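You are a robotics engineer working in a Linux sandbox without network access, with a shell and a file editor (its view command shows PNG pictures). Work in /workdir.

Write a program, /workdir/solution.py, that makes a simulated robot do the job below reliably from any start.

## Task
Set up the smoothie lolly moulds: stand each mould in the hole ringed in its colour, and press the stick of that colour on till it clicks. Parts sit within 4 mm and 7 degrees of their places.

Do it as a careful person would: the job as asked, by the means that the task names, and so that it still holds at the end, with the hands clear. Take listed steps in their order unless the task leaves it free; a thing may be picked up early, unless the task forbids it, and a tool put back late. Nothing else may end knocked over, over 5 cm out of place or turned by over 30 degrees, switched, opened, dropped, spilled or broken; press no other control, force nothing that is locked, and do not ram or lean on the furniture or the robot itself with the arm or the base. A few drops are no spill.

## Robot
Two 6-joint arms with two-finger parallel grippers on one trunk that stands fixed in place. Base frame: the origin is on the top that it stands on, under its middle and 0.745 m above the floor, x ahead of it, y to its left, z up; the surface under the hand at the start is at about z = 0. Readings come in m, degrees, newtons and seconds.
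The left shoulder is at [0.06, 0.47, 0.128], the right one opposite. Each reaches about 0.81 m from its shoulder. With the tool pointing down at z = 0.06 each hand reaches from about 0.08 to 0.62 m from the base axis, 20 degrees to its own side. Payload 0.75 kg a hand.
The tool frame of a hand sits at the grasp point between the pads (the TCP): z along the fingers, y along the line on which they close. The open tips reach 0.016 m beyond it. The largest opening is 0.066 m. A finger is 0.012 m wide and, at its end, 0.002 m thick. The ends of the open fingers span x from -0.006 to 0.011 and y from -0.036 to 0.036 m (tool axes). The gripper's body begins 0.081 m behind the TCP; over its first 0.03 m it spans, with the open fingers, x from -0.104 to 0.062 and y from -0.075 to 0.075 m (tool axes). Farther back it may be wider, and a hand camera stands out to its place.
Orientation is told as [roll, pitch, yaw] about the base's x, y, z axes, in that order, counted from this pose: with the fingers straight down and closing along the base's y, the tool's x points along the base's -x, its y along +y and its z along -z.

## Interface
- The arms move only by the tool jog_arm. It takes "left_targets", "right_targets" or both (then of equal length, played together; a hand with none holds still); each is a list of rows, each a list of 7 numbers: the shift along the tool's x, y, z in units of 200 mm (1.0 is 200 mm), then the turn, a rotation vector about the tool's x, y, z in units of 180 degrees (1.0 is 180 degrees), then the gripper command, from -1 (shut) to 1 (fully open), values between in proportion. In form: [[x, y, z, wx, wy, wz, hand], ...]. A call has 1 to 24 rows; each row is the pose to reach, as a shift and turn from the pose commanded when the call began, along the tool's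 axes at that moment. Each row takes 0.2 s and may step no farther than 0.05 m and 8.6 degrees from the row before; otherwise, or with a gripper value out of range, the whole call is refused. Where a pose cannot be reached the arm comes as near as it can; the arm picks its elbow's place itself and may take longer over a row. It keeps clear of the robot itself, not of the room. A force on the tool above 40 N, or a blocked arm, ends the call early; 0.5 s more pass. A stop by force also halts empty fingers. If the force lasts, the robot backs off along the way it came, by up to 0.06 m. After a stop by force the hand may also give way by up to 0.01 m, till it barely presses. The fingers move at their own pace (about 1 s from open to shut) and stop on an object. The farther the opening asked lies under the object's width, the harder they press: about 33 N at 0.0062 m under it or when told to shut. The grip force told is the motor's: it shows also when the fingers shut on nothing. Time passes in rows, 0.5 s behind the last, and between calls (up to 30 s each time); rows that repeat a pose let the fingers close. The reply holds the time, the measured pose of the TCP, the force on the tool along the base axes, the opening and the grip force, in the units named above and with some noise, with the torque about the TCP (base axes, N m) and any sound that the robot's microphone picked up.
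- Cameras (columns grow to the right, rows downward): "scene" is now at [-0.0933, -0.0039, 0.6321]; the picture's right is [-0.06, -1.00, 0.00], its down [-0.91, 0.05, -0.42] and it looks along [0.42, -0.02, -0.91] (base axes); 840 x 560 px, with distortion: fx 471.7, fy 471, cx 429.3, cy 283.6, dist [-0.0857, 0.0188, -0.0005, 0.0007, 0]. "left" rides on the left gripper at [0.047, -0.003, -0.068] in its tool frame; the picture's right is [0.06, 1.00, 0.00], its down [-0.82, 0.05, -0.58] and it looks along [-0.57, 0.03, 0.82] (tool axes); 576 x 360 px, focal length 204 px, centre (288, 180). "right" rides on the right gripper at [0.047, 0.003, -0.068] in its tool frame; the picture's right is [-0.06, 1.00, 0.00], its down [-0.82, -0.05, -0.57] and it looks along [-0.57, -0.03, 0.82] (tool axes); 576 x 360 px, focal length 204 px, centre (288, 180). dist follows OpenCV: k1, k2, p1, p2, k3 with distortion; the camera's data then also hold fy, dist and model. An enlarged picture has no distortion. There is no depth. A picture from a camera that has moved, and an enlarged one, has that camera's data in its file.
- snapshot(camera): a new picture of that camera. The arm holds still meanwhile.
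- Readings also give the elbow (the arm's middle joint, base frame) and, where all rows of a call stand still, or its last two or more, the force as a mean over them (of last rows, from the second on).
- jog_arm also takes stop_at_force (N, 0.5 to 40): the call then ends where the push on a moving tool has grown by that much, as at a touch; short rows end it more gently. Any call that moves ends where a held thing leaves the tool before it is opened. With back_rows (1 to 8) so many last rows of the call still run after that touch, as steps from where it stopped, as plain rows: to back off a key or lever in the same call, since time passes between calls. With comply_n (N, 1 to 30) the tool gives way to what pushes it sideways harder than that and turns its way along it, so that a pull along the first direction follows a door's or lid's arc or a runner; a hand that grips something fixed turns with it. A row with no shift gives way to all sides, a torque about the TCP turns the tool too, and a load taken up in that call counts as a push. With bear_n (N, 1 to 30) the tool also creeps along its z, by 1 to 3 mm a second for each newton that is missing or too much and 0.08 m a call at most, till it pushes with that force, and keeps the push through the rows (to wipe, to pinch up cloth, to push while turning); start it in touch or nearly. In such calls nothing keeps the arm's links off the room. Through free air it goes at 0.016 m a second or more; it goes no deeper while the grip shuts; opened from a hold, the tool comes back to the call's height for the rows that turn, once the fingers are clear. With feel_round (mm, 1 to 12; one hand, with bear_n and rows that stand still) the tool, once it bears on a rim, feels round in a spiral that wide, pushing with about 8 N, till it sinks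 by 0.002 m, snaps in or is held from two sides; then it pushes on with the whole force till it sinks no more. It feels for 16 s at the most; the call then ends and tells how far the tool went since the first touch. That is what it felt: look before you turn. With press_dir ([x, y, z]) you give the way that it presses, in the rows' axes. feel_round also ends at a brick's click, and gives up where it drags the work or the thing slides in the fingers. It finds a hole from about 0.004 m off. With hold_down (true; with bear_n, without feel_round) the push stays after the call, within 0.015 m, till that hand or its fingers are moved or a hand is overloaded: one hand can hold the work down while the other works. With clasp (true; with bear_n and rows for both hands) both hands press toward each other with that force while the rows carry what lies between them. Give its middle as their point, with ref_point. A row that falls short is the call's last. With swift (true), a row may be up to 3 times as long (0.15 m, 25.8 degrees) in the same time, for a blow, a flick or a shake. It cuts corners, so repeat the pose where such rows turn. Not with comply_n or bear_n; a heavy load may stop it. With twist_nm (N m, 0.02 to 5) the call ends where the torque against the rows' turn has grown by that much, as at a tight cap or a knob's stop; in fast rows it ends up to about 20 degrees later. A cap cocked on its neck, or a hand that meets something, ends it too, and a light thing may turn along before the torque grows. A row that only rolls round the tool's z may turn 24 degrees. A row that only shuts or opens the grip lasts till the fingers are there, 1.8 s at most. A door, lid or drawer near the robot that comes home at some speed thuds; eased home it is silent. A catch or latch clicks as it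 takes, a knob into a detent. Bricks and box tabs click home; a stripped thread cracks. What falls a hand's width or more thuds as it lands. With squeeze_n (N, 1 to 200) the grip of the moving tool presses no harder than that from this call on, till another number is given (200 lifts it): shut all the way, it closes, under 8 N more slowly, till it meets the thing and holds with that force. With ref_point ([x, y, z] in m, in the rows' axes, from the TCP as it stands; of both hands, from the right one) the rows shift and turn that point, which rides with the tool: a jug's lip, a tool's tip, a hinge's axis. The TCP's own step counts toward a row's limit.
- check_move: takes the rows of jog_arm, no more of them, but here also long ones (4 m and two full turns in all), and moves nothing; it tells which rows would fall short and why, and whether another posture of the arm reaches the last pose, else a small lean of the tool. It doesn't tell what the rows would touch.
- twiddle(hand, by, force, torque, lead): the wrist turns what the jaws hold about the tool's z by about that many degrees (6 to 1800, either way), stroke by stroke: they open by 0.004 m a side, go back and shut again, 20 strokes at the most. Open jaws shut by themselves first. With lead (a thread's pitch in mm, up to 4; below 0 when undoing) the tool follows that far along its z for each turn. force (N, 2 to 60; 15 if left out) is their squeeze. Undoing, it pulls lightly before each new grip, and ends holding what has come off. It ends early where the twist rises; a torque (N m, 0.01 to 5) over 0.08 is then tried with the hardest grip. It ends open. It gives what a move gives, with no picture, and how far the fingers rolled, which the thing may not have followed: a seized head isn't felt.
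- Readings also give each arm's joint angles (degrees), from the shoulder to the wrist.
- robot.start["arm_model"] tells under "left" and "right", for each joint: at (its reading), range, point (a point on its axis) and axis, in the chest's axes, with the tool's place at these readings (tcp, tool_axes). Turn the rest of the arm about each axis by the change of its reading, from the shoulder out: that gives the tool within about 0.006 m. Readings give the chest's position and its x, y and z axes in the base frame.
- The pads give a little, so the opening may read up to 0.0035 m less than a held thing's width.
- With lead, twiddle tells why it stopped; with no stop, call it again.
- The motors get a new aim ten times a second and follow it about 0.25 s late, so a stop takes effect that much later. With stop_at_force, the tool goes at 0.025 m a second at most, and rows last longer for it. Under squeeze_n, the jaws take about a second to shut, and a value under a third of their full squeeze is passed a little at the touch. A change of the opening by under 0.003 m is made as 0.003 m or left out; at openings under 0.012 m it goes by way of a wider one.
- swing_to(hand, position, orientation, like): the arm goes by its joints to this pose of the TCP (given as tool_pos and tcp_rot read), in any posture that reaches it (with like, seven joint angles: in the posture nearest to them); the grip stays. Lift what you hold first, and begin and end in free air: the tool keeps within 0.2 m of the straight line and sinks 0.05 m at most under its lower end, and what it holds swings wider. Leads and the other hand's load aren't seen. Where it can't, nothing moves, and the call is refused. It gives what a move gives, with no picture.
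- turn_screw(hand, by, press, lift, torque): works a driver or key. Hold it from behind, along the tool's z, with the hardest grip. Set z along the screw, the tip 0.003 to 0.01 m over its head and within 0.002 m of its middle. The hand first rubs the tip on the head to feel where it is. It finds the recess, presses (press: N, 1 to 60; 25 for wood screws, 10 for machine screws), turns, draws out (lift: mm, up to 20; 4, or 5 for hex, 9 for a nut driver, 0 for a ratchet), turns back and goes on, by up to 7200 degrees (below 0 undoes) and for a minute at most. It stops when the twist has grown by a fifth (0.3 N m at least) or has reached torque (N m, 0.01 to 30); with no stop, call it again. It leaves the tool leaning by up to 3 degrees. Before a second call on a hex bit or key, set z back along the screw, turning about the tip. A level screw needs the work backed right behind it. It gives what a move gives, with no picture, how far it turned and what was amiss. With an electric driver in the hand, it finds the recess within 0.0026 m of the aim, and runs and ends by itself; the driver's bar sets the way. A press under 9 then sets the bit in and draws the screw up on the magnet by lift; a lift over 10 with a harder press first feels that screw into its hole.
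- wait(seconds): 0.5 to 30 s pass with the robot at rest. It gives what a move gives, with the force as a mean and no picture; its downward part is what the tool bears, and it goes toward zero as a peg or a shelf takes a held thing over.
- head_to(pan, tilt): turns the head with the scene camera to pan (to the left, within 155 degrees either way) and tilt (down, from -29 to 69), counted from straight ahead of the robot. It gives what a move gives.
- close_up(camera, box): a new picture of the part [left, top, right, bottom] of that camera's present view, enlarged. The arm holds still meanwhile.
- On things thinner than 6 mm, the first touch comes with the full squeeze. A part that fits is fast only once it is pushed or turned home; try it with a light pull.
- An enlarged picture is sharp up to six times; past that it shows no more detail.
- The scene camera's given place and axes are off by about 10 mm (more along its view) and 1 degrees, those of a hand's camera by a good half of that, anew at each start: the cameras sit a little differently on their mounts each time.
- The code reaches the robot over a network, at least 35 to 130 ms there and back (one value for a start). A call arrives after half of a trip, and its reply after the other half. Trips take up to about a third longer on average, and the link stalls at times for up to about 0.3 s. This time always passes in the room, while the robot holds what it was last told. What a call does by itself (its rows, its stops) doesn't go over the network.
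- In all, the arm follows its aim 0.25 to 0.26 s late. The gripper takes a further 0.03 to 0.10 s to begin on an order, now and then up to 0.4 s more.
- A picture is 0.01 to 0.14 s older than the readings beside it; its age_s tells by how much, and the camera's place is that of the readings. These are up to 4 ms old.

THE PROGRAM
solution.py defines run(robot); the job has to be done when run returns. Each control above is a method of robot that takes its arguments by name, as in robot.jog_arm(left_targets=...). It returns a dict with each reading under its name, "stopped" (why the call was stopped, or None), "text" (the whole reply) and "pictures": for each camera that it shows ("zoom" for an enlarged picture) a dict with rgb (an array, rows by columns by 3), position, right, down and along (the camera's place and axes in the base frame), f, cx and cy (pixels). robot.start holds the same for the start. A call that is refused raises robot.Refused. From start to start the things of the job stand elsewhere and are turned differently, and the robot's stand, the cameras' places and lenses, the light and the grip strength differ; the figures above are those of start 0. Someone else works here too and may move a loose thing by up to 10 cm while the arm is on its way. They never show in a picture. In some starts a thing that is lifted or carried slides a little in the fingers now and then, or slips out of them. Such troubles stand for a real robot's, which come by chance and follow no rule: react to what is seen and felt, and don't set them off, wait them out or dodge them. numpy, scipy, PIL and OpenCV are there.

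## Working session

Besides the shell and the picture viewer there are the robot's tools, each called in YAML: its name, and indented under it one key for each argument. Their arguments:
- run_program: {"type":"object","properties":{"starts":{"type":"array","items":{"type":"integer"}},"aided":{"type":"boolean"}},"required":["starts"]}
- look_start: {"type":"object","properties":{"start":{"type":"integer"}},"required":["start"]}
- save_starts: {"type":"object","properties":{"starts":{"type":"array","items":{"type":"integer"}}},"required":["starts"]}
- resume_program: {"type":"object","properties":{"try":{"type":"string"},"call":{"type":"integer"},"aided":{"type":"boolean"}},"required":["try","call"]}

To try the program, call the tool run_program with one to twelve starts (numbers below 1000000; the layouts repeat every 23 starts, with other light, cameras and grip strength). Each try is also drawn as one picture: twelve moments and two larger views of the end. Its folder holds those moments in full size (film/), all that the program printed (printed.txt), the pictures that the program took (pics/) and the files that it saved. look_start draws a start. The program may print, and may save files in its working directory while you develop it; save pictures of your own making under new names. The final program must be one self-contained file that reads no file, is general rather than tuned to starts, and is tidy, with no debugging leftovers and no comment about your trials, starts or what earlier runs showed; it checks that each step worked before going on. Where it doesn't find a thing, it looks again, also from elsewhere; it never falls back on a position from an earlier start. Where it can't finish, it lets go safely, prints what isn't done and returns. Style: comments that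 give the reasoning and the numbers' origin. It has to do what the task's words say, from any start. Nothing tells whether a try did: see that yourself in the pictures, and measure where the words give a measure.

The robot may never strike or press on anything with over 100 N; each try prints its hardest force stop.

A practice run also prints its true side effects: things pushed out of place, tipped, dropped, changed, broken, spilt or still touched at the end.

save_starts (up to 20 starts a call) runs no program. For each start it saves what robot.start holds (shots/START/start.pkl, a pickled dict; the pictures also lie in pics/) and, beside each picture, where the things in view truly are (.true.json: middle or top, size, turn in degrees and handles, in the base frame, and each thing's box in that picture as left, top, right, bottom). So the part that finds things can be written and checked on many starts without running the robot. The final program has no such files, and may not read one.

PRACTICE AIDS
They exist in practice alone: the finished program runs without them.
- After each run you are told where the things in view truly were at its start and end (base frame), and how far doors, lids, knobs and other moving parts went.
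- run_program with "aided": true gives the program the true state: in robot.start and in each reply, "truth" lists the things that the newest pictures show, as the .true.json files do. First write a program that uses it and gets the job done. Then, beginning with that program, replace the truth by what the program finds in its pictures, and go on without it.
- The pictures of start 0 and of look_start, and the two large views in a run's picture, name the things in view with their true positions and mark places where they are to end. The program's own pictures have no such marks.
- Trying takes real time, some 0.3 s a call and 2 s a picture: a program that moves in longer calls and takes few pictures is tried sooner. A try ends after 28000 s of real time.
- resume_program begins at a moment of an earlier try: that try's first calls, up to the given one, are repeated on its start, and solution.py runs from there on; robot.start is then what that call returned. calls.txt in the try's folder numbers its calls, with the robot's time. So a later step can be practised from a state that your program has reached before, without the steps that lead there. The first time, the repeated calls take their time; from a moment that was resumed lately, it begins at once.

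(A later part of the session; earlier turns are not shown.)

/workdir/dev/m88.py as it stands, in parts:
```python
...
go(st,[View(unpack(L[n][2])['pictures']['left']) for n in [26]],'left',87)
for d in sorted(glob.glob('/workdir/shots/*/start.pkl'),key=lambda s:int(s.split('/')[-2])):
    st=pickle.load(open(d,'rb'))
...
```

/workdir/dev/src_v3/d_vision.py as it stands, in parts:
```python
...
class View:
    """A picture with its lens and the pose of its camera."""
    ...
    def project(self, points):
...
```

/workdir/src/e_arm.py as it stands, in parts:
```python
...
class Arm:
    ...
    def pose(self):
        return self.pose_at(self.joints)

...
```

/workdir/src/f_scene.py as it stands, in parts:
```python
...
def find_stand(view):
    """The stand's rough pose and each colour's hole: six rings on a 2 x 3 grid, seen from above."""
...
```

```bash
cd /workdir; cat src/g_plan.py; cat dev/hooks.py dev/x_drop.py dev/load.py dev/s101.py dev/build.py
```

```text
# --------------------------------------------------------------------------
# Choosing grasps and routes that reach, and that touch nothing.
# --------------------------------------------------------------------------

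PAD = np.array([0.0026, 0.0, 0.0])  # the middle of the pads lies beside the TCP
TAKING_GAP, LEAVING_GAP = 0.018, 0.010  # how much wider than a part the fingers open
LAST_RESORT = 10  # the cost of a pose with no margin; an easy pose costs 0, an awkward one about 3
PICK_RISE = 0.07  # high enough for a look at the part, and to draw a stick's blade from its socket


def raised(pose, height):
    return shifted(pose, UP * height)


def hand_spheres(opening):
    """The hand as spheres (x, y, z, radius) in the tool's frame, from the robot's description.

    The radii are the room that is asked for: little at the fingers, more at the body.
    """
    spheres = []
    for back in np.linspace(0, 0.096, 17):
        xs = max(-0.004 - 0.36 * back, -0.03), 0.009 + 0.2 * back
        ys = opening / 2, opening / 2 + 0.002 + 0.42 * back
        spheres += [(x, side * y, 0.0163 - back, 0.002) for x in (xs[0], sum(xs) / 2, xs[1]) for y in ys for side in (-1, 1)]
    boxes = (((-0.038, -0.078, -0.115), (0.038, 0.078, -0.081), 0.007),  # the fingers' rail
             ((-0.108, -0.035, -0.160), (-0.040, 0.035, -0.085), 0.007),  # the bracket on its back
             ((0.038, -0.014, -0.105), (0.062, 0.014, -0.059), 0.005))  # the camera
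    for low, high, radius in boxes:
        axes = [np.linspace(a, b, int((b - a) / 0.019) + 2) for a, b in zip(low, high)]
        spheres += [point + (radius,) for point in itertools.product(*axes) if np.isin(point, low + high).any()]
    return np.array(spheres + [(0, 0, z, 0.045) for z in (-0.14, -0.17, -0.2)])


class Planner:
    """Plans for one arm among the things of the scene."""

    def __init__(self, arm, scene):
        self.arm, self.scene = arm, scene
        self.hands = {}

    def clearance(self, joints, opening, but=(), load=None):
        """The least room round the hand, the forearm and a load (its points in the tool's frame), up to 0.03."""
        opening = round(opening, 3)
        if opening not in self.hands:
            self.hands[opening] = hand_spheres(opening)
        hand = self.hands[opening] if load is None else np.vstack([self.hands[opening], np.c_[load, np.zeros(len(load))]])
        pose, points, _ = self.arm.chain.forward(joints + self.arm.zeros)
        forearm = apply(self.arm.foot, np.linspace(points[4], points[2], 8))
        centres = np.vstack([apply(self.arm.foot @ pose @ self.arm.tip, hand[:, :3]), forearm])
        radii = np.r_[hand[:, 3], [0.045] * len(forearm)]
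        distance = room(centres, self.scene.solids(but) + self.scene.robot_parts, 0.03 + radii)
        return min((np.minimum(distance, centres[:, 2]) - radii).min(), 0.03)

    def strain(self, joints):
        """What a posture costs: a stretched elbow or wrist aims poorly, and a joint near its end has no reserve.

        The last degrees of each range are kept for the corrections that a close look will ask for.
        """
        kept = np.array([2.5, 2, 9, 2, 4, 4])
        reserve = np.minimum(joints - self.arm.limits[:, 0], self.arm.limits[:, 1] - joints) - kept
        return ((np.clip(1 - reserve / [5, 15, 30, 15, 25, 20], 0, 1) ** 2).sum() * 2.5
                + LAST_RESORT * max((-reserve / kept).max(), 0))

    def near_foot(self, joints):
        """Here the robot keeps more room to itself than its shape suggests, so it has to be asked."""
        points = apply(self.arm.chain.pose(joints), [[0, 0, 0], [0, 0, -0.1]]) - self.arm.shoulder
        return points[0, 2] < 0.1 and np.hypot(points[:, 0], points[:, 1]).min() < 0.225

    def column(self, pose, rise, opening, but):
        """The cost of going straight down to a pose from that far above it; infinite if it cannot be done."""
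        postures = [self.arm.solve(raised(pose, height)) for height in np.linspace(rise, 0, 4)]
        if any(joints is None for joints in postures) or np.abs(np.diff(postures, axis=0)).max() > 25:
            return math.inf
        least = 0.03
        for joints in postures[::-1]:
            least = min(least, self.clearance(joints, opening, but))
            if least < -0.0015:
                return math.inf
        if self.near_foot(postures[-1]):
            nearer = self.arm.solve(shifted(pose, 0.006 * unit(self.arm.shoulder * [1, 1, 0] - pose[:3, 3]) - 0.003 * UP))
            if nearer is None or not self.arm.permits([*np.linspace(self.arm.joints, postures[0], 19)[1:], *postures, nearer]):
                return math.inf
        return max(map(self.strain, postures)) + 3 * (max(0.008 - least, 0) / 0.008) ** 2 + LAST_RESORT * max(-least / 0.0015, 0)

    def route(self, goal):
        """Joint postures from here to the goal that keep 15 mm from everything, by way of higher poses if need be."""
        arm, start = self.arm, self.arm.joints
        load = None if arm.held is None else apply(arm.hold, np.vstack(arm.held.pieces)[::4])

        def room_at(joints):
            if tuple(joints) not in rooms:
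                rooms[tuple(joints)] = self.clearance(joints, max(arm.opening, arm.aim_opening), (arm.held,), load)
            return rooms[tuple(joints)]

        def detours(joints):
            pose = arm.pose_at(joints)
            inward = unit((arm.shoulder - pose[:3, 3]) * [1, 1, 0])
            options = [arm.solve(shifted(pose, UP * rise + inward * pull))
                       for rise in (0, 0.03, 0.06, 0.1, 0.15) for pull in (0, 0.06, 0.14) if rise or pull]
            return [joints] + [option for option in options if option is not None and abs(option[5] - joints[5]) < 90]

        def leg(a, b):
            far = np.linalg.norm(arm.pose_at(a)[:3, 3] - arm.pose_at(b)[:3, 3])
            count = int(max(far / 0.022, np.abs(b - a).max() / 4, np.abs(b - a)[[0, 3, 5]].sum() / 7)) + 1
            return [] if a is b else list(np.linspace(a, b, count + 1)[1:])

        def free(a, b):
            if (id(a), id(b)) not in checked:
                checked[id(a), id(b)] = all(step_free(*step) for step in zip([a] + leg(a, b), leg(a, b)))
            return checked[id(a), id(b)]

        def step_free(a, b):
            """A step is as long as a handle is wide, so near a thing the postures within it count too."""
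            if min(room_at(a), room_at(b)) >= 0.028:
                return True
            return all(room_at(joints) >= wanted(joints) for joints in np.linspace(b, a, 4, endpoint=False))

        def wanted(joints):
            """Near its two ends the route may be as tight as they are."""
            place = arm.pose_at(joints)[:3, 3]
            return min([0.015] + [tight - 0.002 + 0.1 * np.linalg.norm(place - end) for end, tight in ends])

        rooms, checked = {}, {}
        ends = [(arm.pose_at(joints)[:3, 3], room_at(joints)) for joints in (start, goal)]
        pairs = itertools.product(detours(start), detours(goal))
        for a, b in sorted(pairs, key=lambda p: sum(np.linalg.norm(d) for d in (p[0] - start, p[1] - p[0], goal - p[1]))):
            if free(start, a) and free(b, goal) and free(a, b):
                path = leg(start, a) + leg(a, b) + leg(b, goal)
                if not any(map(self.near_foot, path)) or arm.permits(path):
                    return path
        raise Setback(f"the {arm.side} arm finds no free route")

    def travel(self, pose):
        goal = self.arm.solve(pose)
        if goal is None:
            raise Setback(f"the {self.arm.side} arm cannot reach that far")
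        self.arm.follow(self.route(goal))

    def best_pose(self, poses, rise, opening, but):
        """Of (extra cost, pose) pairs, the cheapest to go down to, with its whole cost."""
        best = (math.inf, None)
        for extra, pose in sorted(poses, key=lambda entry: entry[0]):
            if extra >= best[0]:
                break
            best = min(best, (extra + self.column(pose, rise, opening, but), pose), key=lambda entry: entry[0])
        return best

    def twist(self, pose):
        """A small cost for a hand that is turned far from the line of its arm."""
        joints = self.arm.solve(pose)
        return math.inf if joints is None else (joints[5] / 120) ** 2 + (joints[3] / 60) ** 2 + min(self.strain(joints), 5) / 2

    def view_poses(self, count):
        """Poses, as different as can be, from which the hand's camera sees all the rings."""
        arm, stand = self.arm, self.scene.stand
        holes = apply(stand.pose, np.array(list(stand.holes.values())))
        steps = np.linspace(-0.18, 0.18, 7)
        options = []
        for heading, lean, x, y, z in itertools.product(range(0, 360, 40), (0, 25), steps, steps, (0.2, 0.26)):
            pose = frame(aimed(heading, lean), stand.pose[:3, 3] * [1, 1, 0] + [x, y, z])
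            arm.lens.pose = pose @ arm.mount
            spots = arm.lens.project(holes) / [arm.lens.width, arm.lens.height]
            # The fingers cover the picture's lower part; from over 0.3 m the rings are too thin.
            if (spots > 0.15).all() and (spots < (0.85, 0.62)).all() and np.linalg.norm(arm.lens.pose[:3, 3] - stand.pose[:3, 3]) < 0.31:
                joints = arm.solve(pose)
                if joints is not None and self.strain(joints) < 1 and abs(joints[5]) < 130:
                    options.append(joints)
        chosen, weights = [], np.array([2, 1.5, 1.5, 1.5, 1.5, 0.5])
        while options and len(chosen) < count:
            gaps = [min(np.linalg.norm((joints - other) * weights) for other in chosen) if chosen
                    else -np.linalg.norm(joints[3:] - arm.joints[3:]) for joints in options]
            joints = options.pop(int(np.argmax(gaps)))
            if self.clearance(joints, FULL_OPENING) > 0.028:
                chosen.append(joints)
        return chosen[:1] + sorted(chosen[1:], key=lambda joints: joints[5])


class Grasp:
    """A family of holds on a part for one arm. Its cost is a lower bound until it has been checked."""

    def __init__(self, planner, part, number, width, family):
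        self.planner, self.part, self.width = planner, part, width
        self.name = planner, number
        # A grasp that has failed on this part gives way to the next best.
        self.unchecked = [(extra + planner.twist(pose) + 1.5 * part.failures[self.name], pose) for extra, pose in family]
        self.cost, self.pose = min(self.unchecked, key=lambda entry: entry[0])

    def check(self):
        """Picks the family's best pose that the hand can go down to, and gives its cost."""
        if self.unchecked:
            self.cost, self.pose = self.planner.best_pose(self.unchecked, PICK_RISE, self.width + TAKING_GAP, (self.part,))
            self.unchecked = None
        return self.cost


def grasp_families(part):
    """Ways to take a part: its width there, and (cost, tool pose) pairs that hold it alike but for its spin."""

    def pose(along, heading, lean, back=0.0):
        rot = aimed(heading, lean)
        return frame(rot, apply(part.pose, [0, 0, along]) - rot @ (PAD + [0, 0, back]))

    best, width, _ = part.grips[0]
    if tilt_of(part.pose) > 45:
        # Leaning towards the part's lower end shares the quarter turn between taking and
        # setting down. The part is taken with the very tips, to spare the table.
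        towards = heading_of(part.pose, 2) + 180
        return [(width, [(cost, pose(along, towards + flip, lean * sign, 0.005 if part.kind == "mould" and not cost else 0.009))])
                for along, width, cost in part.grips for lean in (35, 45, 25, 55, 12, 0, -15, -30)
                for flip, sign in ((0, 1), (180, -1))]
    leans = (0, 12, 24, 36, 45)
    if part.kind == "mould":
        return [(width, [((lean / 25) ** 2, pose(best, heading, lean)) for heading in range(0, 360, 15)]) for lean in leans]
    broad = heading_of(part.pose) + 90
    return [(2 * half, [((lean / 25) ** 2 + narrow, pose(best, broad + spin + flip, lean)) for flip in (0, 180)])
            for narrow, spin, half in zip((0, 3), (0, 90), HANDLE_HALF) for lean in leans]


def grasps(planners, part):
    """The grasps that are within an arm's reach, the most promising first."""
    found = [Grasp(planner, part, number, *family) for number, family in enumerate(grasp_families(part)) for planner in planners]
    return sorted((grasp for grasp in found if grasp.cost < math.inf), key=lambda grasp: grasp.cost)


class Goal:
    """A place for a part: its pose there, how far above that it is free, and what it goes into."""

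    def __init__(self, part, pose, rise, into=None):
        self.part, self.pose, self.rise, self.into = part, pose, rise, into
        self.costs = {}

    def distance(self, pose):
        """How far off the place is; one where the part would lie counts as farther."""
        return np.linalg.norm(self.pose[:3, 3] - pose[:3, 3]) + 0.2 * (tilt_of(self.pose) > 45)

    def is_free(self, scene):
        """Whether no other part is in the way down to it."""
        points = apply(self.pose, np.vstack(self.part.pieces)[::4] * [0.9, 0.9, 1])
        points = np.vstack([points + UP * height for height in np.arange(0, self.rise, 0.01)])
        return room(points, [part for part in scene.parts() if part not in (self.part, self.into)]).min() > 0

    def release(self, planner, width, hold):
        """The cost and the tool's pose for the best of the spins that leave the part looking the same."""
        spins = range(0, 360, 360 if tilt_of(self.pose) > 45 else 15 if self.part.kind == "mould" else 180)
        poses = [self.pose @ frame(yawed(spin)) @ inverse(hold) for spin in spins]
        return planner.best_pose([(planner.twist(pose), pose) for pose in poses], self.rise, width + LEAVING_GAP, (self.part,))

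    def best_carry(self, options, bound=math.inf):
        """The cost of the cheapest carry to this place and its grasp, if that is under the bound."""
        best = None
        for grasp in options:
            if grasp.cost < bound:
                # Setting down depends on the hold alone, not on where the part was taken.
                hold = inverse(grasp.pose) @ self.part.pose
                key = grasp.planner, grasp.width, *np.round(np.r_[hold[:3, 2] * 30, hold[:3, 3] * 500])
                if key not in self.costs:
                    self.costs[key] = self.release(grasp.planner, grasp.width, hold)[0]
                if grasp.cost + self.costs[key] < bound and grasp.check() + self.costs[key] < bound:
                    bound, best = grasp.cost + self.costs[key], grasp
        return bound if best else math.inf, best


def seat(scene, part):
    """Where a part belongs: a mould on the stand's floor, a stick on its mould, facing the front."""
    stand, mould = scene.stand, scene.moulds[part.colour]
    mouth = raised(stand.pose @ frame(None, stand.holes[part.colour]), STAND_FLOOR + MOULD_LENGTH - STAND_TOP)
    if part.kind != "stick":
        return Goal(part, mouth, STAND_TOP - STAND_FLOOR + 0.012, stand)
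    return Goal(part, frame(mouth[:3, :3], mould.pose[:3, 3]), BLADE_DEPTH + 0.012, mould)


def spare_goals(scene, part):
    """Places where a part can wait for a new grasp: free sockets for a stick, free ground for a mould."""
    if part.kind == "stick":
        goals = [Goal(part, frame(scene.board.pose[:3, :3] @ yawed(yaw), socket), BLADE_DEPTH + 0.012)
                 for yaw in (0, 90, 30, -30, 60, -60) for socket in scene.sockets]
        goals = [goal for goal in goals if goal.is_free(scene)]
    else:
        goals = [Goal(part, frame(None, point + UP * MOULD_LENGTH), 0.03) for point in scene.free_ground(part, 0.025)]
    if tilt_of(part.pose) > 45:
        # What lies may be laid down again, turned so that an arm can stand it up.
        tilt, height = min(part.rests, key=lambda rest: abs(rest[0] - tilt_of(part.pose)))
        level = yawed(-heading_of(part.pose, 2)) @ part.pose[:3, :3]
        level = swing(level[:, 2], turn([0, math.radians(tilt), 0])[:, 2]) @ level
        size = (part.bounds[1, 2] - part.bounds[0, 2]) / 2 + 0.007
        for point, heading in itertools.product(list(scene.free_ground(part, size))[::2], range(0, 360, 45)):
            rot = yawed(heading) @ level
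            goals.append(Goal(part, frame(rot, point + UP * height - rot @ part.bounds.mean(axis=0) * [1, 1, 0]), 0.03))
    return goals


# ======================= development hooks =======================
import pickle, traceback, time, os
_LOG = []; STATE = dict(n=0, truth={}, job=None, pic=0, quiet=False)
np.set_printoptions(suppress=True, linewidth=200, precision=1)
def desc4(p):
    lean = angle_between(p[:3, 2], -UP) * (1 if p[2, 0] <= 0 else -1)
    return f"{np.round(p[:3,3]*1000,1)} h{heading_of(p,1)-90:.0f}/l{lean:.1f}"
def _fmt(a, prev):
    if isinstance(a, Fit):
        s = f"q{a.quality:.2f} n{a.count}"
        if getattr(prev, "pose", 0) is None: s += f" tilt{tilt_of(a.pose):.1f}"
        if getattr(prev, "pose", None) is not None: s += f" d{np.round((a.pose-prev.pose)[:3,3]*1000,1)} tilt{tilt_of(a.pose):.1f}"
        if hasattr(prev, "kind"):
            t = STATE["truth"].get(f"{prev.colour} lolly {prev.kind.replace('lolly','stick')}"); j = STATE["job"]; st = STATE["truth"].get("lolly stand")
            if t and st:
                c = apply(a.pose, [0, 0, -.043 if prev.kind == "mould" else -.008]); sp = j.scene.stand.pose
                c = yawed(-heading_of(sp)) @ (c - sp[:3, 3]) + np.r_[st["centre"][:2], .062]
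                s += f" TRUE-err{np.round((c-t['centre'])*1000,1)} t{t['tilt']}"
        return s
    if hasattr(a, "kind"): return f"{a.colour}-{a.kind}"
    if isinstance(a, Stand): return "stand"
    if isinstance(a, np.ndarray) and a.shape == (4, 4): return desc4(a)
    if isinstance(a, str) and "clock" in a:
        return " | ".join(l for l in a.split("\n") if not any(k in l for k in ("_tool_pos", "_tcp_rot", "joint", "elbow", "chest", "head pan", "_torque", "truth", "_width", "finger_force")))
    if isinstance(a, float): return f"{a:.4g}"
    return str(a)
_fit0 = fit
def fit(views, thing, prior, spread, others=(), start=None, reach=0.006):
    f = _fit0(views, thing, prior, spread, others, start, reach); f.args = (views[-1], thing, prior, spread, others); return f
def _plain(o): return dict({k: v for k, v in o.__dict__.items() if k not in ("members", "failures")}, cls=type(o).__name__)
def _case(tag, f):
    v, thing, prior, spread, others = f.args; thing = getattr(thing, "part", thing); j = STATE["job"]; st = STATE["truth"].get("lolly stand")
    t = STATE["truth"].get(f"{thing.colour} lolly {thing.kind.replace('lolly','stick')}") if hasattr(thing, "kind") else None
    with open("cases.pkl", "ab") as out:
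        pickle.dump(dict(tag=tag, n=v.n, pose=v.pose, blinds=v.blinds, gap=v.gap, thing=_plain(thing), prior=prior, spread=spread, others=[_plain(o) for o in others],
                         found=f.pose, truth=t, st=st, stand=j.scene.stand.pose), out)
_view0 = View.__init__
def _view1(self, p): _view0(self, p); self.n = STATE["n"]
View.__init__ = _view1
def dbg(*args):
    if STATE.get("out"):
        for a in args:
            if isinstance(a, Fit) and args[0] not in ("sight", "stand"): _case(args[0], a)
    if args[0] == "SETBACK" and STATE.get("out"):
        STATE.setdefault("sb", []).append(str(args[1]))
        if STATE["sb"].count(str(args[1])) >= 4 or len(STATE["sb"]) > 12: raise RuntimeError("dev stop: " + str(args[1]))
    line = f"[{STATE['n']} p{STATE['pic']}] " + " ".join(_fmt(a, args[i - 1] if i else None) for i, a in enumerate(args))
    if STATE.get("out"): STATE["out"].write(line + "\n"); STATE["out"].flush()
    elif not STATE["quiet"]: print(line)
class _Spy:
    def __init__(s, robot):
        s.robot, s.start, s.Refused = robot, robot.start, robot.Refused; s.note("start", None, robot.start)
    def note(s, name, k, r):
        for t in r.get("truth") or []:
            if isinstance(t, dict):
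                o = STATE["truth"].get(t["name"]); STATE["truth"][t["name"]] = t; j = STATE["job"]
                held = [f"{h.arm.held.colour} lolly" for h in j.handlers if h.arm.held] if j and hasattr(j, "handlers") else []
                if o and "centre" in t and "towel" not in t["name"] and not any(t["name"].startswith(h) for h in held) and (np.linalg.norm(np.subtract(o["centre"], t["centre"])) > 0.005 or abs(o.get("tilt", 0) - t.get("tilt", 0)) > 4):
                    dbg("MOVED", t["name"], name, o["centre"], o.get("tilt"), o.get("yaw"), "->", t["centre"], t.get("tilt"), t.get("yaw"))
        if STATE.get("out"):
            c = dict(r); c["pictures"] = {n: dict(p, rgb=cv2.imencode(".png", p["rgb"], [cv2.IMWRITE_PNG_COMPRESSION, 1])[1]) for n, p in r.get("pictures", {}).items()}
            with open("log.pkl", "ab") as f: pickle.dump((name, k, c), f)
    def __getattr__(s, name):
        def call(**k):
            STATE["n"] += 1
            try: r = getattr(s.robot, name)(**k)
            except s.Refused as e:
                s.note(name, k, dict(refused=str(e))); raise
            STATE["pic"] += bool(r.get("pictures")); s.note(name, k, r)
            if r.get("stopped") or r.get("heard", "snap") not in ("snap", None): dbg("EVENT", name, r.get("stopped"), r.get("heard"))
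            return r
        return call
_init = Job.__init__
def _new_init(self, robot): STATE["job"] = self; _init(self, robot)
Job.__init__ = _new_init
_run = run
def run(robot):
    STATE["out"] = open("dbg.txt", "w"); t = time.process_time()
    try: _run(_Spy(robot))
    except Exception: dbg(traceback.format_exc()); print(traceback.format_exc()[-400:])
    dbg("END cpu", time.process_time() - t, "clock", STATE["job"].link.reading["clock"])
import io, base64, zlib
class _P(pickle.Pickler):
    def persistent_id(s, o):
        if isinstance(o, type) and globals().get(o.__name__) is o and o.__module__ == __name__: return "cls:" + o.__name__
        if isinstance(o, _Spy): return "robot"
        if isinstance(o, np.ndarray) and o.size > 100000: return "big"
_carry = Job.carry_next
def _carry_saving(self):
    if STATE.get("out"):
        with open(f"state{STATE['n']}.pkl", "wb") as f:
            r = self.link.reading; self.link.reading = dict(r, pictures={}); _P(f).dump(self); self.link.reading = r
    return _carry(self)
Job.carry_next = _carry_saving
def _resumed(robot, blob):
    class U(pickle.Unpickler):
        def persistent_load(s, i): return robot if i == "robot" else None if i == "big" else globals()[i[4:]]
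    job = STATE["job"] = U(io.BytesIO(zlib.decompress(base64.b64decode(blob)))).load(); job.link.reading = robot.start
    return job

import random
FIRST_PUSH = 4
_follow = Arm.follow; _put = Handler.put; _take = Handler.take
_D = dict(rng=None, n=collections.Counter(), armed=None)
def _take2(self, part, grasp):
    if _D["rng"] is None:
        _D["rng"] = r = random.Random(str(self.arm.link.robot.start["left_joint angles"]))
        _D["when"] = dict(mould=r.randint(1, 6), stick=r.randint(1, 5))
        if STATE["truth"].get("orange lolly mould", {}).get("tilt", 0) > 10 and _D["n"]["x"] == 0 and sum(t.get("tilt", 0) > 10 for k, t in STATE["truth"].items() if "mould" in k) > 1: _D["when"] = {}
    _D["n"][part.kind] += 1
    _D["armed"] = None
    if _D["when"].get(part.kind) == _D["n"][part.kind]: _D["armed"] = [_D["rng"].choice([0, 1, 1, 1, 1]), _D["rng"].uniform(0.15, 1.0)]
    _take(self, part, grasp)
Handler.take = _take2
def _follow2(self, path, tolerance=0.035):
    if self.held and _D["armed"]:
        if _D["armed"][0] == 0:
            k = max(1, int(len(path) * _D["armed"][1])); _D["armed"] = None
            _follow(self, path[:k]); self.grip(self.held_width + 0.014); r = self.link.call("wait", seconds=1); self.grip(SHUT)
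            dbg("DROPPED", self.held, self.pose, STATE["truth"].get(f"{self.held.colour} lolly {self.held.kind}"))
            raise Setback("simulated slip")
        _D["armed"][0] -= 1
    _follow(self, path, tolerance)
Arm.follow = _follow2
import glob,pickle,json,sys,time
def _load(g,upto='z'):
    for f in sorted(glob.glob('/workdir/src/*.py')):
        if f.split('/')[-1][0]<=upto: exec(compile(open(f).read(),f,'exec'),g)
_load(globals())
np.set_printoptions(suppress=True,linewidth=170,precision=2)
def rpose(r,h): return frame(Rotation.from_euler('xyz',r[h+'_tcp_rot'],degrees=True).as_matrix()@np.diag([-1.,1,-1]),r[h+'_tool_pos'])
def draw(view,items,scale=1,others=()):
    im=cv2.resize(np.clip(view.rgb,0,255).astype(np.uint8)[:,:,::-1],None,fx=scale,fy=scale,interpolation=cv2.INTER_CUBIC).copy()
    for thing,pose in items:
        for e in visible_edges(view,thing,pose,[o for o in others if o is not thing]):
            px=view.project(e.points); off,_,w=find_edge(view,e,px,2)
            for p,o,ww in zip(px,off,w):
                c=(255,255,255) if ww>0.2 and abs(o)<1.2 else (0,0,0) if e.tint!='dark' else (0,0,255)
                cv2.circle(im,tuple(np.rint(((p+.5)*scale-.5)*8).astype(int).tolist()),6,c,-1,cv2.LINE_AA,3)
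    for b in view.blinds: cv2.polylines(im,[np.clip((b+.5)*scale,-1e5,1e5).astype(np.int32)],True,(255,255,0),1)
    return im
exec(compile(open('/workdir/dev/hooks.py').read(),'hooks','exec'),globals())
def rundir(run):
    a=str(run).split('_'); return glob.glob(f'/workdir/runs/{int(a[0]):03d}_start'+(a[1] if a[1:] else '*'))[0]
def read_log(run):
    f=open(rundir(run)+'/log.pkl','rb'); L=[]
    while True:
        try: L.append(pickle.load(f))
        except EOFError: return L
def unpack(r):
    r=dict(r); r['pictures']={n:dict(p,rgb=cv2.imdecode(p['rgb'],1)) for n,p in r.get('pictures',{}).items()}; return r
class Done(BaseException): pass
class Replay:
    class Refused(Exception): pass
    def __init__(s,run,upto=1e9): s.L=read_log(run); s.i=0; s.start=unpack(s.L[0][2]); s.upto=upto
    def __getattr__(s,name):
        def call(**k):
            pic=('snapshot','close_up')
            if s.i+1>=len(s.L) or s.i+1>s.upto: raise Done()
            if s.L[s.i+1][0]!=name:
                if name in pic:
                    while s.i+1<len(s.L) and s.L[s.i+1][0] not in pic:
                        s.i+=1
                        if 'left_tool_pos' in s.L[s.i][2]: STATE['job'].link.reading=unpack(s.L[s.i][2])
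                    if s.i+1>=len(s.L) or s.L[s.i+1][0]!=name: print('DIVERGED',s.i,name); raise Done()
                else:
                    STATE['n']=s.i
                    return dict(text='ok') if name=='check_move' else dict(STATE['job'].link.reading,pictures={},stopped=None)
            s.i+=1; STATE['n']=s.i; n,kk,r=s.L[s.i]
            if 'refused' in r: raise s.Refused(r['refused'])
            return unpack(r)
        return call
def replay(run,upto=1e9,quiet=True):
    STATE.update(n=0,pic=0,quiet=quiet)
    try: _run(_Spy(Replay(run,upto)))
    except Done: pass
    return STATE['job']
def state(run,n):
    """The job as saved at call n, with a robot that permits everything."""
    class R:
        class Refused(Exception): pass
        def check_move(s,**k): return dict(text='ok')
    class U(pickle.Unpickler):
        def persistent_load(s,i): return R() if i=='robot' else None if i=='big' else globals()[i[4:]]
        def find_class(s,m,n): return globals()[n] if n in globals() and not m.startswith(('numpy','collections')) else super().find_class(m,n)
    j=STATE['job']=U(open(rundir(run)+f'/state{n}.pkl','rb')).load(); return j
from load import *
import load,inspect
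L=read_log('18_101'); ims=[]
src=open('/workdir/src/f_scene.py').read(); a=src.index('def find_stand'); b=src.index('def patches_of')
exec(src[a:b].replace("    if votes[colours","    print(yaw,plane[row,column],np.round(votes[colours,holes],3).tolist(),holes)\n    if votes[colours"))
for n in (3,5,7,9):
    v=View(unpack(L[n][2])['pictures']['scene']); find_stand(v)
    if n==3: cv2.imwrite('/tmp/show.png',cv2.resize(unpack(L[n][2])['pictures']['scene']['rgb'][:,:,::-1],None,fx=2,fy=2,interpolation=cv2.INTER_CUBIC))
import glob,sys,re
s=''.join(open(f).read() for f in sorted(glob.glob('/workdir/src/*.py')))
if 'final' in sys.argv: s=re.sub(r'(?m)^ *dbg\(.*\n','',s)
else: s+=open('/workdir/dev/hooks.py').read()+''.join(open(f).read() for f in sys.argv[1:])
compile(s,'solution.py','exec'); open('/workdir/solution.py','w').write(s); print(len(s.split('\n')),'lines')
```

save_starts:
  starts: [101,1000,1001,1002,1003,1004,1005,1006,1007,1008,1009,1010,1011,1012,1013,1014,1015,1016,1017,1018]

```text
shots/101: start.pkl, pics/000_scene.true.json, pics/000_right.true.json, pics/000_left.true.json
shots/1000: start.pkl, pics/000_scene.true.json, pics/000_right.true.json, pics/000_left.true.json
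shots/1001: start.pkl, pics/000_scene.true.json, pics/000_right.true.json, pics/000_left.true.json
shots/1002: start.pkl, pics/000_scene.true.json, pics/000_right.true.json, pics/000_left.true.json
shots/1003: start.pkl, pics/000_scene.true.json, pics/000_right.true.json, pics/000_left.true.json
shots/1004: start.pkl, pics/000_scene.true.json, pics/000_right.true.json, pics/000_left.true.json
shots/1005: start.pkl, pics/000_scene.true.json, pics/000_right.true.json, pics/000_left.true.json
shots/1006: start.pkl, pics/000_scene.true.json, pics/000_right.true.json, pics/000_left.true.json
shots/1007: start.pkl, pics/000_scene.true.json, pics/000_right.true.json, pics/000_left.true.json
shots/1008: start.pkl, pics/000_scene.true.json, pics/000_right.true.json, pics/000_left.true.json
shots/1009: start.pkl, pics/000_scene.true.json, pics/000_right.true.json, pics/000_left.true.json
shots/1010: start.pkl, pics/000_scene.true.json, pics/000_right.true.json, pics/000_left.true.json
shots/1011: start.pkl, pics/000_scene.true.json, pics/000_right.true.json, pics/000_left.true.json
shots/1012: start.pkl, pics/000_scene.true.json, pics/000_right.true.json, pics/000_left.true.json
shots/1013: start.pkl, pics/000_scene.true.json, pics/000_right.true.json, pics/000_left.true.json
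shots/1014: start.pkl, pics/000_scene.true.json, pics/000_right.true.json, pics/000_left.true.json
shots/1015: start.pkl, pics/000_scene.true.json, pics/000_right.true.json, pics/000_left.true.json
shots/1016: start.pkl, pics/000_scene.true.json, pics/000_right.true.json, pics/000_left.true.json
shots/1017: start.pkl, pics/000_scene.true.json, pics/000_right.true.json, pics/000_left.true.json
shots/1018: start.pkl, pics/000_scene.true.json, pics/000_right.true.json, pics/000_left.true.json
```

```bash
cd /workdir; df -h . | tail -1; du -sh runs shots; cd dev; python3 s101.py; cat ev.sh; cat t_scene.py
```

```text
/dev/vda        252G  6.4G   75G   8% /
4.8G	runs
229M	shots
0 [0.3 0.1 0.1] [0.0, 0.20900000631809235, 0.4269999861717224, -0.009999999776482582, 0.007000000216066837, 0.27799999713897705] [4 2 3 1 5 0]
81 [ 0.5 -0.2  0.1] [0.35600000619888306, 0.16899999976158142, 0.0, 0.17599999904632568, 0.10300000011920929, 0.0] [2 3 5 1 4 0]
0 [ 0.3 -0.   0.1] [0.04100000113248825, 0.15600000321865082, 0.6019999980926514, 0.10899999737739563, 0.0, 0.4790000021457672] [3 4 5 1 0 2]
0 [ 0.3 -0.1  0.1] [0.07199999690055847, 0.10000000149011612, 0.46000000834465027, 0.07599999755620956, 0.0, 0.3449999988079071] [3 4 5 1 0 2]
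# ev.sh run start [pattern] [width]
grep -E "${3:-SETBACK|entered|pressed|carry|END|Trace|Error}" /workdir/runs/0$1_start$2/dbg.txt | sed 's/left_wrist[^|]*|//; s/left_mean[^|]*|//; s/right_wrist_force[^|]*|//; s/right_mean[^|]*|//; s/ h0\/l-*180.0//' | cut -c1-${4:-150}
from load import *
STATE['quiet']=True
class FakeLink:
    def __init__(s,d): s.d=d; s.n=0
    def picture(s,cam,box=None):
        s.n+=1; p=s.d['pictures']['scene']
        if box is None: return View(p)
        v=View(p); k=1.6; f=p["f"]*k
        c=cv2.undistortPoints(((np.array([[[box[0],box[1]]]],float)-v.centre)/v.focal),np.eye(3),np.array(v.dist))[0,0]
        u,w=np.meshgrid(np.arange(int((box[2]-box[0])*k))/f+c[0],np.arange(int((box[3]-box[1])*k))/f+c[1]); v.pose=np.eye(4)
        px=v.project(np.stack([u,w,u*0+1],-1)).astype(np.float32)
        return View(dict(p,rgb=cv2.remap(p['rgb'],px,None,cv2.INTER_CUBIC),f=f,fy=f,cx=-c[0]*f+.5,cy=-c[1]*f+.5,dist=None))
class A:
    def __init__(s,y): s.shoulder=np.array([.06,y,.128])
def one(s,show=False):
    d=pickle.load(open(f'shots/{s}/start.pkl','rb')); T={t['name']:t for t in json.load(open(f'shots/{s}/pics/000_scene.true.json'))['things']}
    t0=time.time(); sc=Scene(FakeLink(d),[A(.47),A(-.47)])
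    try: sc.level_on_stand(Camera(sc.head_picture)); sc.survey()
    except Setback as e: print(s,e); return
    st=sc.stand; E=frame(None,T['lolly stand']['centre'][:2]+[.062])@inverse(st.pose); msg=f'{s}'; errs=[]
    for p in [*sc.sticks.values(),*sc.moulds.values()]:
        if p.pose is None: msg+=f' MISS {p}'; continue
        t=T[f'{p.colour} lolly {p.kind}']; c=apply(E@p.pose,[0,0,-.043 if p.kind=='mould' else -.008])
        e=(c-t['centre'])*1000; errs.append(np.linalg.norm(e))
        if np.linalg.norm(e)>7 or abs(tilt_of(p.pose)-t['tilt'])>10: msg+=f' BAD {p} {np.round(e)} tilt {tilt_of(p.pose):.0f}/{t["tilt"]}'
        elif t['tilt']>10: msg+=f' [lying {heading_of(E@p.pose,2):.0f}/{t["yaw"]:.0f}]'
    print(msg,f'err {np.median(errs):.1f} pics {sc.link.n} t {time.time()-t0:.1f}',flush=True)
    if show: cv2.imwrite('/tmp/show.png',draw(sc.whole,[(p,p.pose) for p in sc.parts()+[sc.board,sc.leaflet]],2,sc.solids([sc.board])))
if __name__=='__main__':
    for s in map(int,sys.argv[1:]): one(s,len(sys.argv)==2)
```

save_starts:
  starts: [1019,1020,1021,1022,1023,1024,1025,1026,1027,1028,1029,1030,1031,1032,1033,1034,1035,1036,1037,1038]

```text
shots/1019: start.pkl, pics/000_scene.true.json, pics/000_right.true.json, pics/000_left.true.json
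shots/1020: start.pkl, pics/000_scene.true.json, pics/000_right.true.json, pics/000_left.true.json
shots/1021: start.pkl, pics/000_scene.true.json, pics/000_right.true.json, pics/000_left.true.json
shots/1022: start.pkl, pics/000_scene.true.json, pics/000_right.true.json, pics/000_left.true.json
shots/1023: start.pkl, pics/000_scene.true.json, pics/000_right.true.json, pics/000_left.true.json
shots/1024: start.pkl, pics/000_scene.true.json, pics/000_right.true.json, pics/000_left.true.json
shots/1025: start.pkl, pics/000_scene.true.json, pics/000_right.true.json, pics/000_left.true.json
shots/1026: start.pkl, pics/000_scene.true.json, pics/000_right.true.json, pics/000_left.true.json
shots/1027: start.pkl, pics/000_scene.true.json, pics/000_right.true.json, pics/000_left.true.json
shots/1028: start.pkl, pics/000_scene.true.json, pics/000_right.true.json, pics/000_left.true.json
shots/1029: start.pkl, pics/000_scene.true.json, pics/000_right.true.json, pics/000_left.true.json
shots/1030: start.pkl, pics/000_scene.true.json, pics/000_right.true.json, pics/000_left.true.json
shots/1031: start.pkl, pics/000_scene.true.json, pics/000_right.true.json, pics/000_left.true.json
shots/1032: start.pkl, pics/000_scene.true.json, pics/000_right.true.json, pics/000_left.true.json
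shots/1033: start.pkl, pics/000_scene.true.json, pics/000_right.true.json, pics/000_left.true.json
shots/1034: start.pkl, pics/000_scene.true.json, pics/000_right.true.json, pics/000_left.true.json
shots/1035: start.pkl, pics/000_scene.true.json, pics/000_right.true.json, pics/000_left.true.json
shots/1036: start.pkl, pics/000_scene.true.json, pics/000_right.true.json, pics/000_left.true.json
shots/1037: start.pkl, pics/000_scene.true.json, pics/000_right.true.json, pics/000_left.true.json
shots/1038: start.pkl, pics/000_scene.true.json, pics/000_right.true.json, pics/000_left.true.json
```

save_starts:
  starts: [1039,1040,1041,1042,1043,1044,1045,1046,1047,1048,1049,1050,1051,1052,1053,1054,1055,1056,1057,1058]

```text
shots/1039: start.pkl, pics/000_scene.true.json, pics/000_right.true.json, pics/000_left.true.json
shots/1040: start.pkl, pics/000_scene.true.json, pics/000_right.true.json, pics/000_left.true.json
shots/1041: start.pkl, pics/000_scene.true.json, pics/000_right.true.json, pics/000_left.true.json
shots/1042: start.pkl, pics/000_scene.true.json, pics/000_right.true.json, pics/000_left.true.json
shots/1043: start.pkl, pics/000_scene.true.json, pics/000_right.true.json, pics/000_left.true.json
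shots/1044: start.pkl, pics/000_scene.true.json, pics/000_right.true.json, pics/000_left.true.json
shots/1045: start.pkl, pics/000_scene.true.json, pics/000_right.true.json, pics/000_left.true.json
shots/1046: start.pkl, pics/000_scene.true.json, pics/000_right.true.json, pics/000_left.true.json
shots/1047: start.pkl, pics/000_scene.true.json, pics/000_right.true.json, pics/000_left.true.json
shots/1048: start.pkl, pics/000_scene.true.json, pics/000_right.true.json, pics/000_left.true.json
shots/1049: start.pkl, pics/000_scene.true.json, pics/000_right.true.json, pics/000_left.true.json
shots/1050: start.pkl, pics/000_scene.true.json, pics/000_right.true.json, pics/000_left.true.json
shots/1051: start.pkl, pics/000_scene.true.json, pics/000_right.true.json, pics/000_left.true.json
shots/1052: start.pkl, pics/000_scene.true.json, pics/000_right.true.json, pics/000_left.true.json
shots/1053: start.pkl, pics/000_scene.true.json, pics/000_right.true.json, pics/000_left.true.json
shots/1054: start.pkl, pics/000_scene.true.json, pics/000_right.true.json, pics/000_left.true.json
shots/1055: start.pkl, pics/000_scene.true.json, pics/000_right.true.json, pics/000_left.true.json
shots/1056: start.pkl, pics/000_scene.true.json, pics/000_right.true.json, pics/000_left.true.json
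shots/1057: start.pkl, pics/000_scene.true.json, pics/000_right.true.json, pics/000_left.true.json
shots/1058: start.pkl, pics/000_scene.true.json, pics/000_right.true.json, pics/000_left.true.json
```

save_starts:
  starts: [1059,1060,1061,1062,1063,1064,1065,1066,1067,1068,1069,1070,1071,1072,1073,1074,1075,1076,1077,1078]

```text
shots/1059: start.pkl, pics/000_scene.true.json, pics/000_right.true.json, pics/000_left.true.json
shots/1060: start.pkl, pics/000_scene.true.json, pics/000_right.true.json, pics/000_left.true.json
shots/1061: start.pkl, pics/000_scene.true.json, pics/000_right.true.json, pics/000_left.true.json
shots/1062: start.pkl, pics/000_scene.true.json, pics/000_right.true.json, pics/000_left.true.json
shots/1063: start.pkl, pics/000_scene.true.json, pics/000_right.true.json, pics/000_left.true.json
shots/1064: start.pkl, pics/000_scene.true.json, pics/000_right.true.json, pics/000_left.true.json
shots/1065: start.pkl, pics/000_scene.true.json, pics/000_right.true.json, pics/000_left.true.json
shots/1066: start.pkl, pics/000_scene.true.json, pics/000_right.true.json, pics/000_left.true.json
shots/1067: start.pkl, pics/000_scene.true.json, pics/000_right.true.json, pics/000_left.true.json
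shots/1068: start.pkl, pics/000_scene.true.json, pics/000_right.true.json, pics/000_left.true.json
shots/1069: start.pkl, pics/000_scene.true.json, pics/000_right.true.json, pics/000_left.true.json
shots/1070: start.pkl, pics/000_scene.true.json, pics/000_right.true.json, pics/000_left.true.json
shots/1071: start.pkl, pics/000_scene.true.json, pics/000_right.true.json, pics/000_left.true.json
shots/1072: start.pkl, pics/000_scene.true.json, pics/000_right.true.json, pics/000_left.true.json
shots/1073: start.pkl, pics/000_scene.true.json, pics/000_right.true.json, pics/000_left.true.json
shots/1074: start.pkl, pics/000_scene.true.json, pics/000_right.true.json, pics/000_left.true.json
shots/1075: start.pkl, pics/000_scene.true.json, pics/000_right.true.json, pics/000_left.true.json
shots/1076: start.pkl, pics/000_scene.true.json, pics/000_right.true.json, pics/000_left.true.json
shots/1077: start.pkl, pics/000_scene.true.json, pics/000_right.true.json, pics/000_left.true.json
shots/1078: start.pkl, pics/000_scene.true.json, pics/000_right.true.json, pics/000_left.true.json
```

save_starts:
  starts: [1079,1080,1081,1082,1083,1084,1085,1086,1087,1088,1089,1090,1091,1092,1093,1094,1095,1096,1097,1098]

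```text
shots/1079: start.pkl, pics/000_scene.true.json, pics/000_right.true.json, pics/000_left.true.json
shots/1080: start.pkl, pics/000_scene.true.json, pics/000_right.true.json, pics/000_left.true.json
shots/1081: start.pkl, pics/000_scene.true.json, pics/000_right.true.json, pics/000_left.true.json
shots/1082: start.pkl, pics/000_scene.true.json, pics/000_right.true.json, pics/000_left.true.json
shots/1083: start.pkl, pics/000_scene.true.json, pics/000_right.true.json, pics/000_left.true.json
shots/1084: start.pkl, pics/000_scene.true.json, pics/000_right.true.json, pics/000_left.true.json
shots/1085: start.pkl, pics/000_scene.true.json, pics/000_right.true.json, pics/000_left.true.json
shots/1086: start.pkl, pics/000_scene.true.json, pics/000_right.true.json, pics/000_left.true.json
shots/1087: start.pkl, pics/000_scene.true.json, pics/000_right.true.json, pics/000_left.true.json
shots/1088: start.pkl, pics/000_scene.true.json, pics/000_right.true.json, pics/000_left.true.json
shots/1089: start.pkl, pics/000_scene.true.json, pics/000_right.true.json, pics/000_left.true.json
shots/1090: start.pkl, pics/000_scene.true.json, pics/000_right.true.json, pics/000_left.true.json
shots/1091: start.pkl, pics/000_scene.true.json, pics/000_right.true.json, pics/000_left.true.json
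shots/1092: start.pkl, pics/000_scene.true.json, pics/000_right.true.json, pics/000_left.true.json
shots/1093: start.pkl, pics/000_scene.true.json, pics/000_right.true.json, pics/000_left.true.json
shots/1094: start.pkl, pics/000_scene.true.json, pics/000_right.true.json, pics/000_left.true.json
shots/1095: start.pkl, pics/000_scene.true.json, pics/000_right.true.json, pics/000_left.true.json
shots/1096: start.pkl, pics/000_scene.true.json, pics/000_right.true.json, pics/000_left.true.json
shots/1097: start.pkl, pics/000_scene.true.json, pics/000_right.true.json, pics/000_left.true.json
shots/1098: start.pkl, pics/000_scene.true.json, pics/000_right.true.json, pics/000_left.true.json
```

save_starts:
  starts: [1099,1100,1101,1102,1103,1104,1105,1106,1107,1108,1109,1110,1111,1112,1113,1114,1115,1116,1117,1118]

```text
shots/1099: start.pkl, pics/000_scene.true.json, pics/000_right.true.json, pics/000_left.true.json
shots/1100: start.pkl, pics/000_scene.true.json, pics/000_right.true.json, pics/000_left.true.json
shots/1101: start.pkl, pics/000_scene.true.json, pics/000_right.true.json, pics/000_left.true.json
shots/1102: start.pkl, pics/000_scene.true.json, pics/000_right.true.json, pics/000_left.true.json
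shots/1103: start.pkl, pics/000_scene.true.json, pics/000_right.true.json, pics/000_left.true.json
shots/1104: start.pkl, pics/000_scene.true.json, pics/000_right.true.json, pics/000_left.true.json
shots/1105: start.pkl, pics/000_scene.true.json, pics/000_right.true.json, pics/000_left.true.json
shots/1106: start.pkl, pics/000_scene.true.json, pics/000_right.true.json, pics/000_left.true.json
shots/1107: start.pkl, pics/000_scene.true.json, pics/000_right.true.json, pics/000_left.true.json
shots/1108: start.pkl, pics/000_scene.true.json, pics/000_right.true.json, pics/000_left.true.json
shots/1109: start.pkl, pics/000_scene.true.json, pics/000_right.true.json, pics/000_left.true.json
shots/1110: start.pkl, pics/000_scene.true.json, pics/000_right.true.json, pics/000_left.true.json
shots/1111: start.pkl, pics/000_scene.true.json, pics/000_right.true.json, pics/000_left.true.json
shots/1112: start.pkl, pics/000_scene.true.json, pics/000_right.true.json, pics/000_left.true.json
shots/1113: start.pkl, pics/000_scene.true.json, pics/000_right.true.json, pics/000_left.true.json
shots/1114: start.pkl, pics/000_scene.true.json, pics/000_right.true.json, pics/000_left.true.json
shots/1115: start.pkl, pics/000_scene.true.json, pics/000_right.true.json, pics/000_left.true.json
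shots/1116: start.pkl, pics/000_scene.true.json, pics/000_right.true.json, pics/000_left.true.json
shots/1117: start.pkl, pics/000_scene.true.json, pics/000_right.true.json, pics/000_left.true.json
shots/1118: start.pkl, pics/000_scene.true.json, pics/000_right.true.json, pics/000_left.true.json
```

```bash
cd /workdir; cat > dev/t_light.py <<'E'
from load import *
S=[s for s in sorted(int(p.split('/')[-1]) for p in glob.glob('/workdir/shots/*'))]
rows=[]
for s in S:
    d=pickle.load(open(f'/workdir/shots/{s}/start.pkl','rb')); T={t['name']:t for t in json.load(open(f'/workdir/shots/{s}/pics/000_scene.true.json'))['things']}
    v=View(d['pictures']['scene']); st=T['lolly stand']
    c=np.r_[st['centre'][:2],.062]; px=v.project(c).astype(int)
    patch=d['pictures']['scene']['rgb'][px[1]-65:px[1]+65,px[0]-100:px[0]+100]
    b=np.percentile(patch.reshape(-1,3),70,axis=0)
    f=find_stand(v)
    e=None if f is None else np.linalg.norm(f.pose[:2,3]-c[:2])
    rows.append((b.mean(),s,e,patch,b,[np.percentile(d['pictures'][h]['rgb'],70) for h in ('left','right')]))
rows.sort(key=lambda r:-r[0])
print([ (r[1],int(r[0]),None if r[2] is None else int(r[2]*1000)) for r in rows if r[2] is None or r[2]>0.03])
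print([(r[1],int(r[0])) for r in rows[:20]],[(r[1],int(r[0])) for r in rows[-8:]])
sel=rows[:24]+rows[-6:]
ims=[]
for r in sel:
    im=np.zeros((130,200,3),np.uint8); p=r[3][:,:,::-1]; im[:p.shape[0],:p.shape[1]]=p
    im=cv2.resize(im,None,fx=1.5,fy=1.5); cv2.putText(im,str(r[1]),(2,14),0,.55,(0,0,0),2); ims.append(im)
cv2.imwrite('/tmp/show.png',np.vstack([np.hstack(ims[i:i+6]) for i in range(0,30,6)]))
E
cd dev; time python3 t_light.py
```

```text
[(1097, 255, None), (101, 254, None), (25, 202, 32)]
[(1097, 255), (101, 254), (1001, 246), (11, 243), (1068, 242), (1057, 239), (1072, 236), (13, 233), (1030, 230), (1094, 230), (1031, 229), (1039, 228), (1106, 228), (20, 227), (1067, 227), (1083, 226), (1019, 224), (1048, 224), (1069, 224), (1053, 223)] [(1040, 160), (1088, 155), (1084, 155), (1073, 153), (14, 153), (1075, 152), (1, 152), (28, 148)]
real	0m18.185s
user	0m16.689s
sys	0m1.104s
```

View /tmp/show.png

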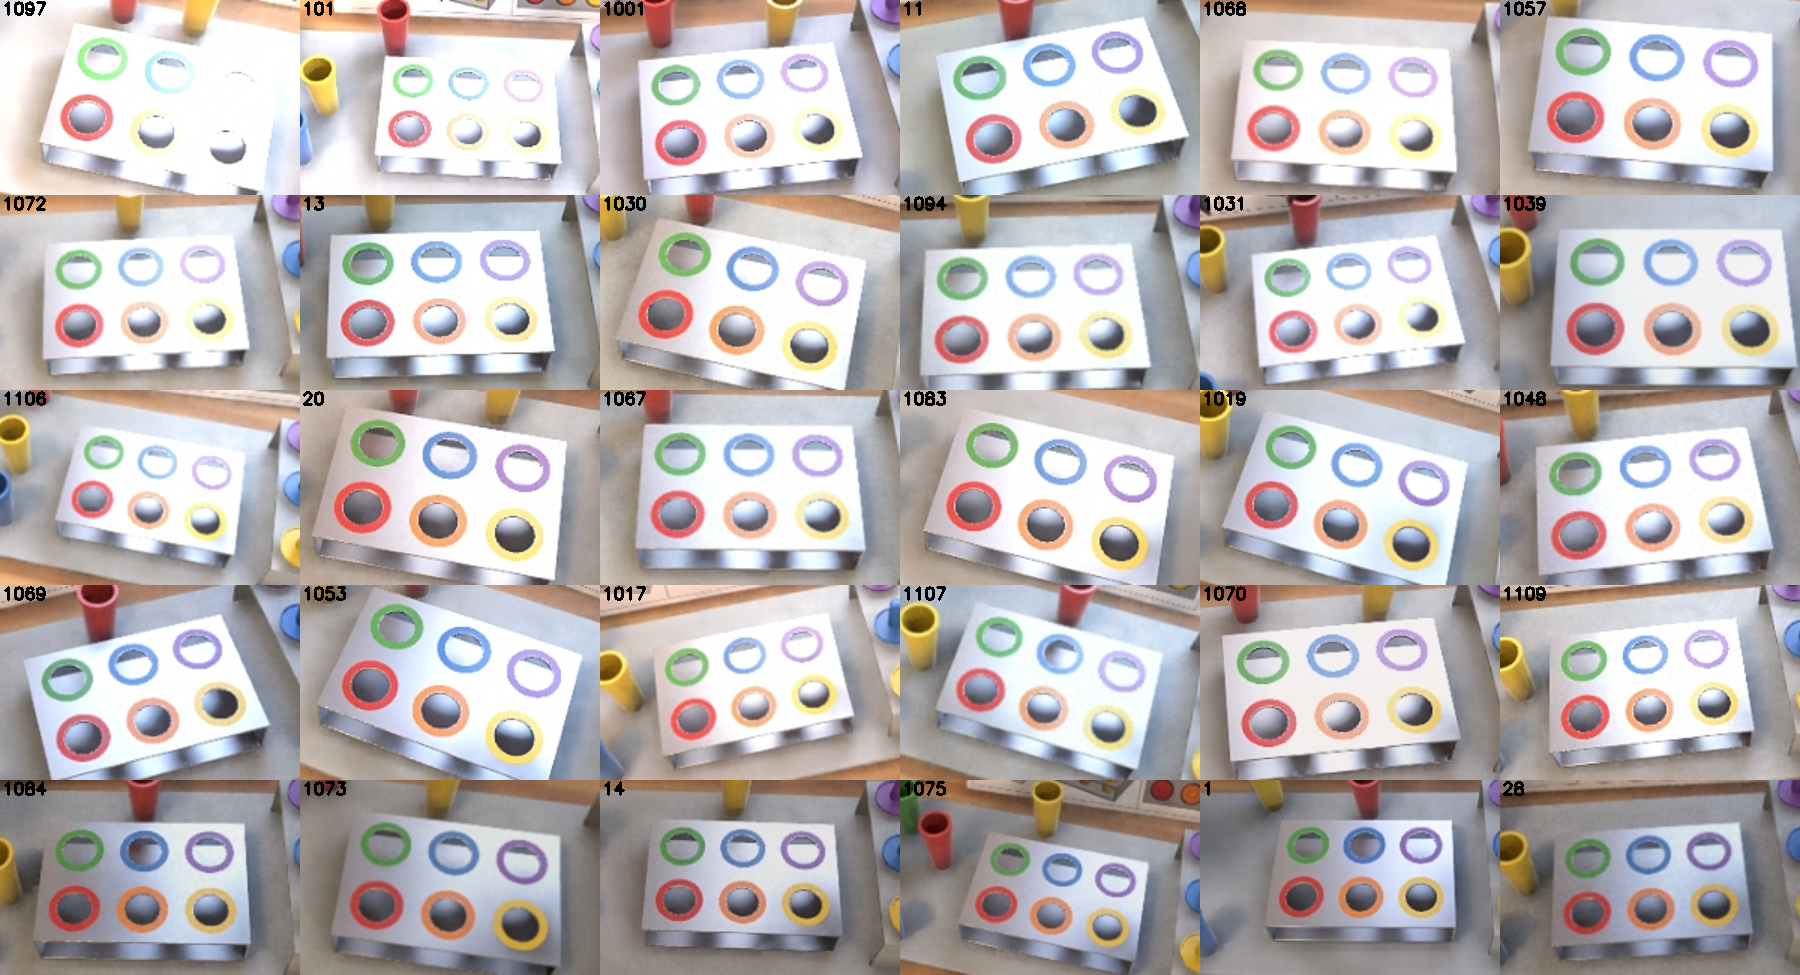

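```bash
cd /workdir; python3 - <<'E'
import cv2,numpy as np
ims=[]
for s in (1097,101):
    a=cv2.imread(f'shots/{s}/pics/000_scene.png'); b=np.vstack([cv2.resize(cv2.imread(f'shots/{s}/pics/000_{h}.png'),(448,280)) for h in('left','right')])
    ims.append(np.hstack([a,b]))
cv2.imwrite('/tmp/show.png',np.vstack(ims))
E
```

```text
(no output)
```

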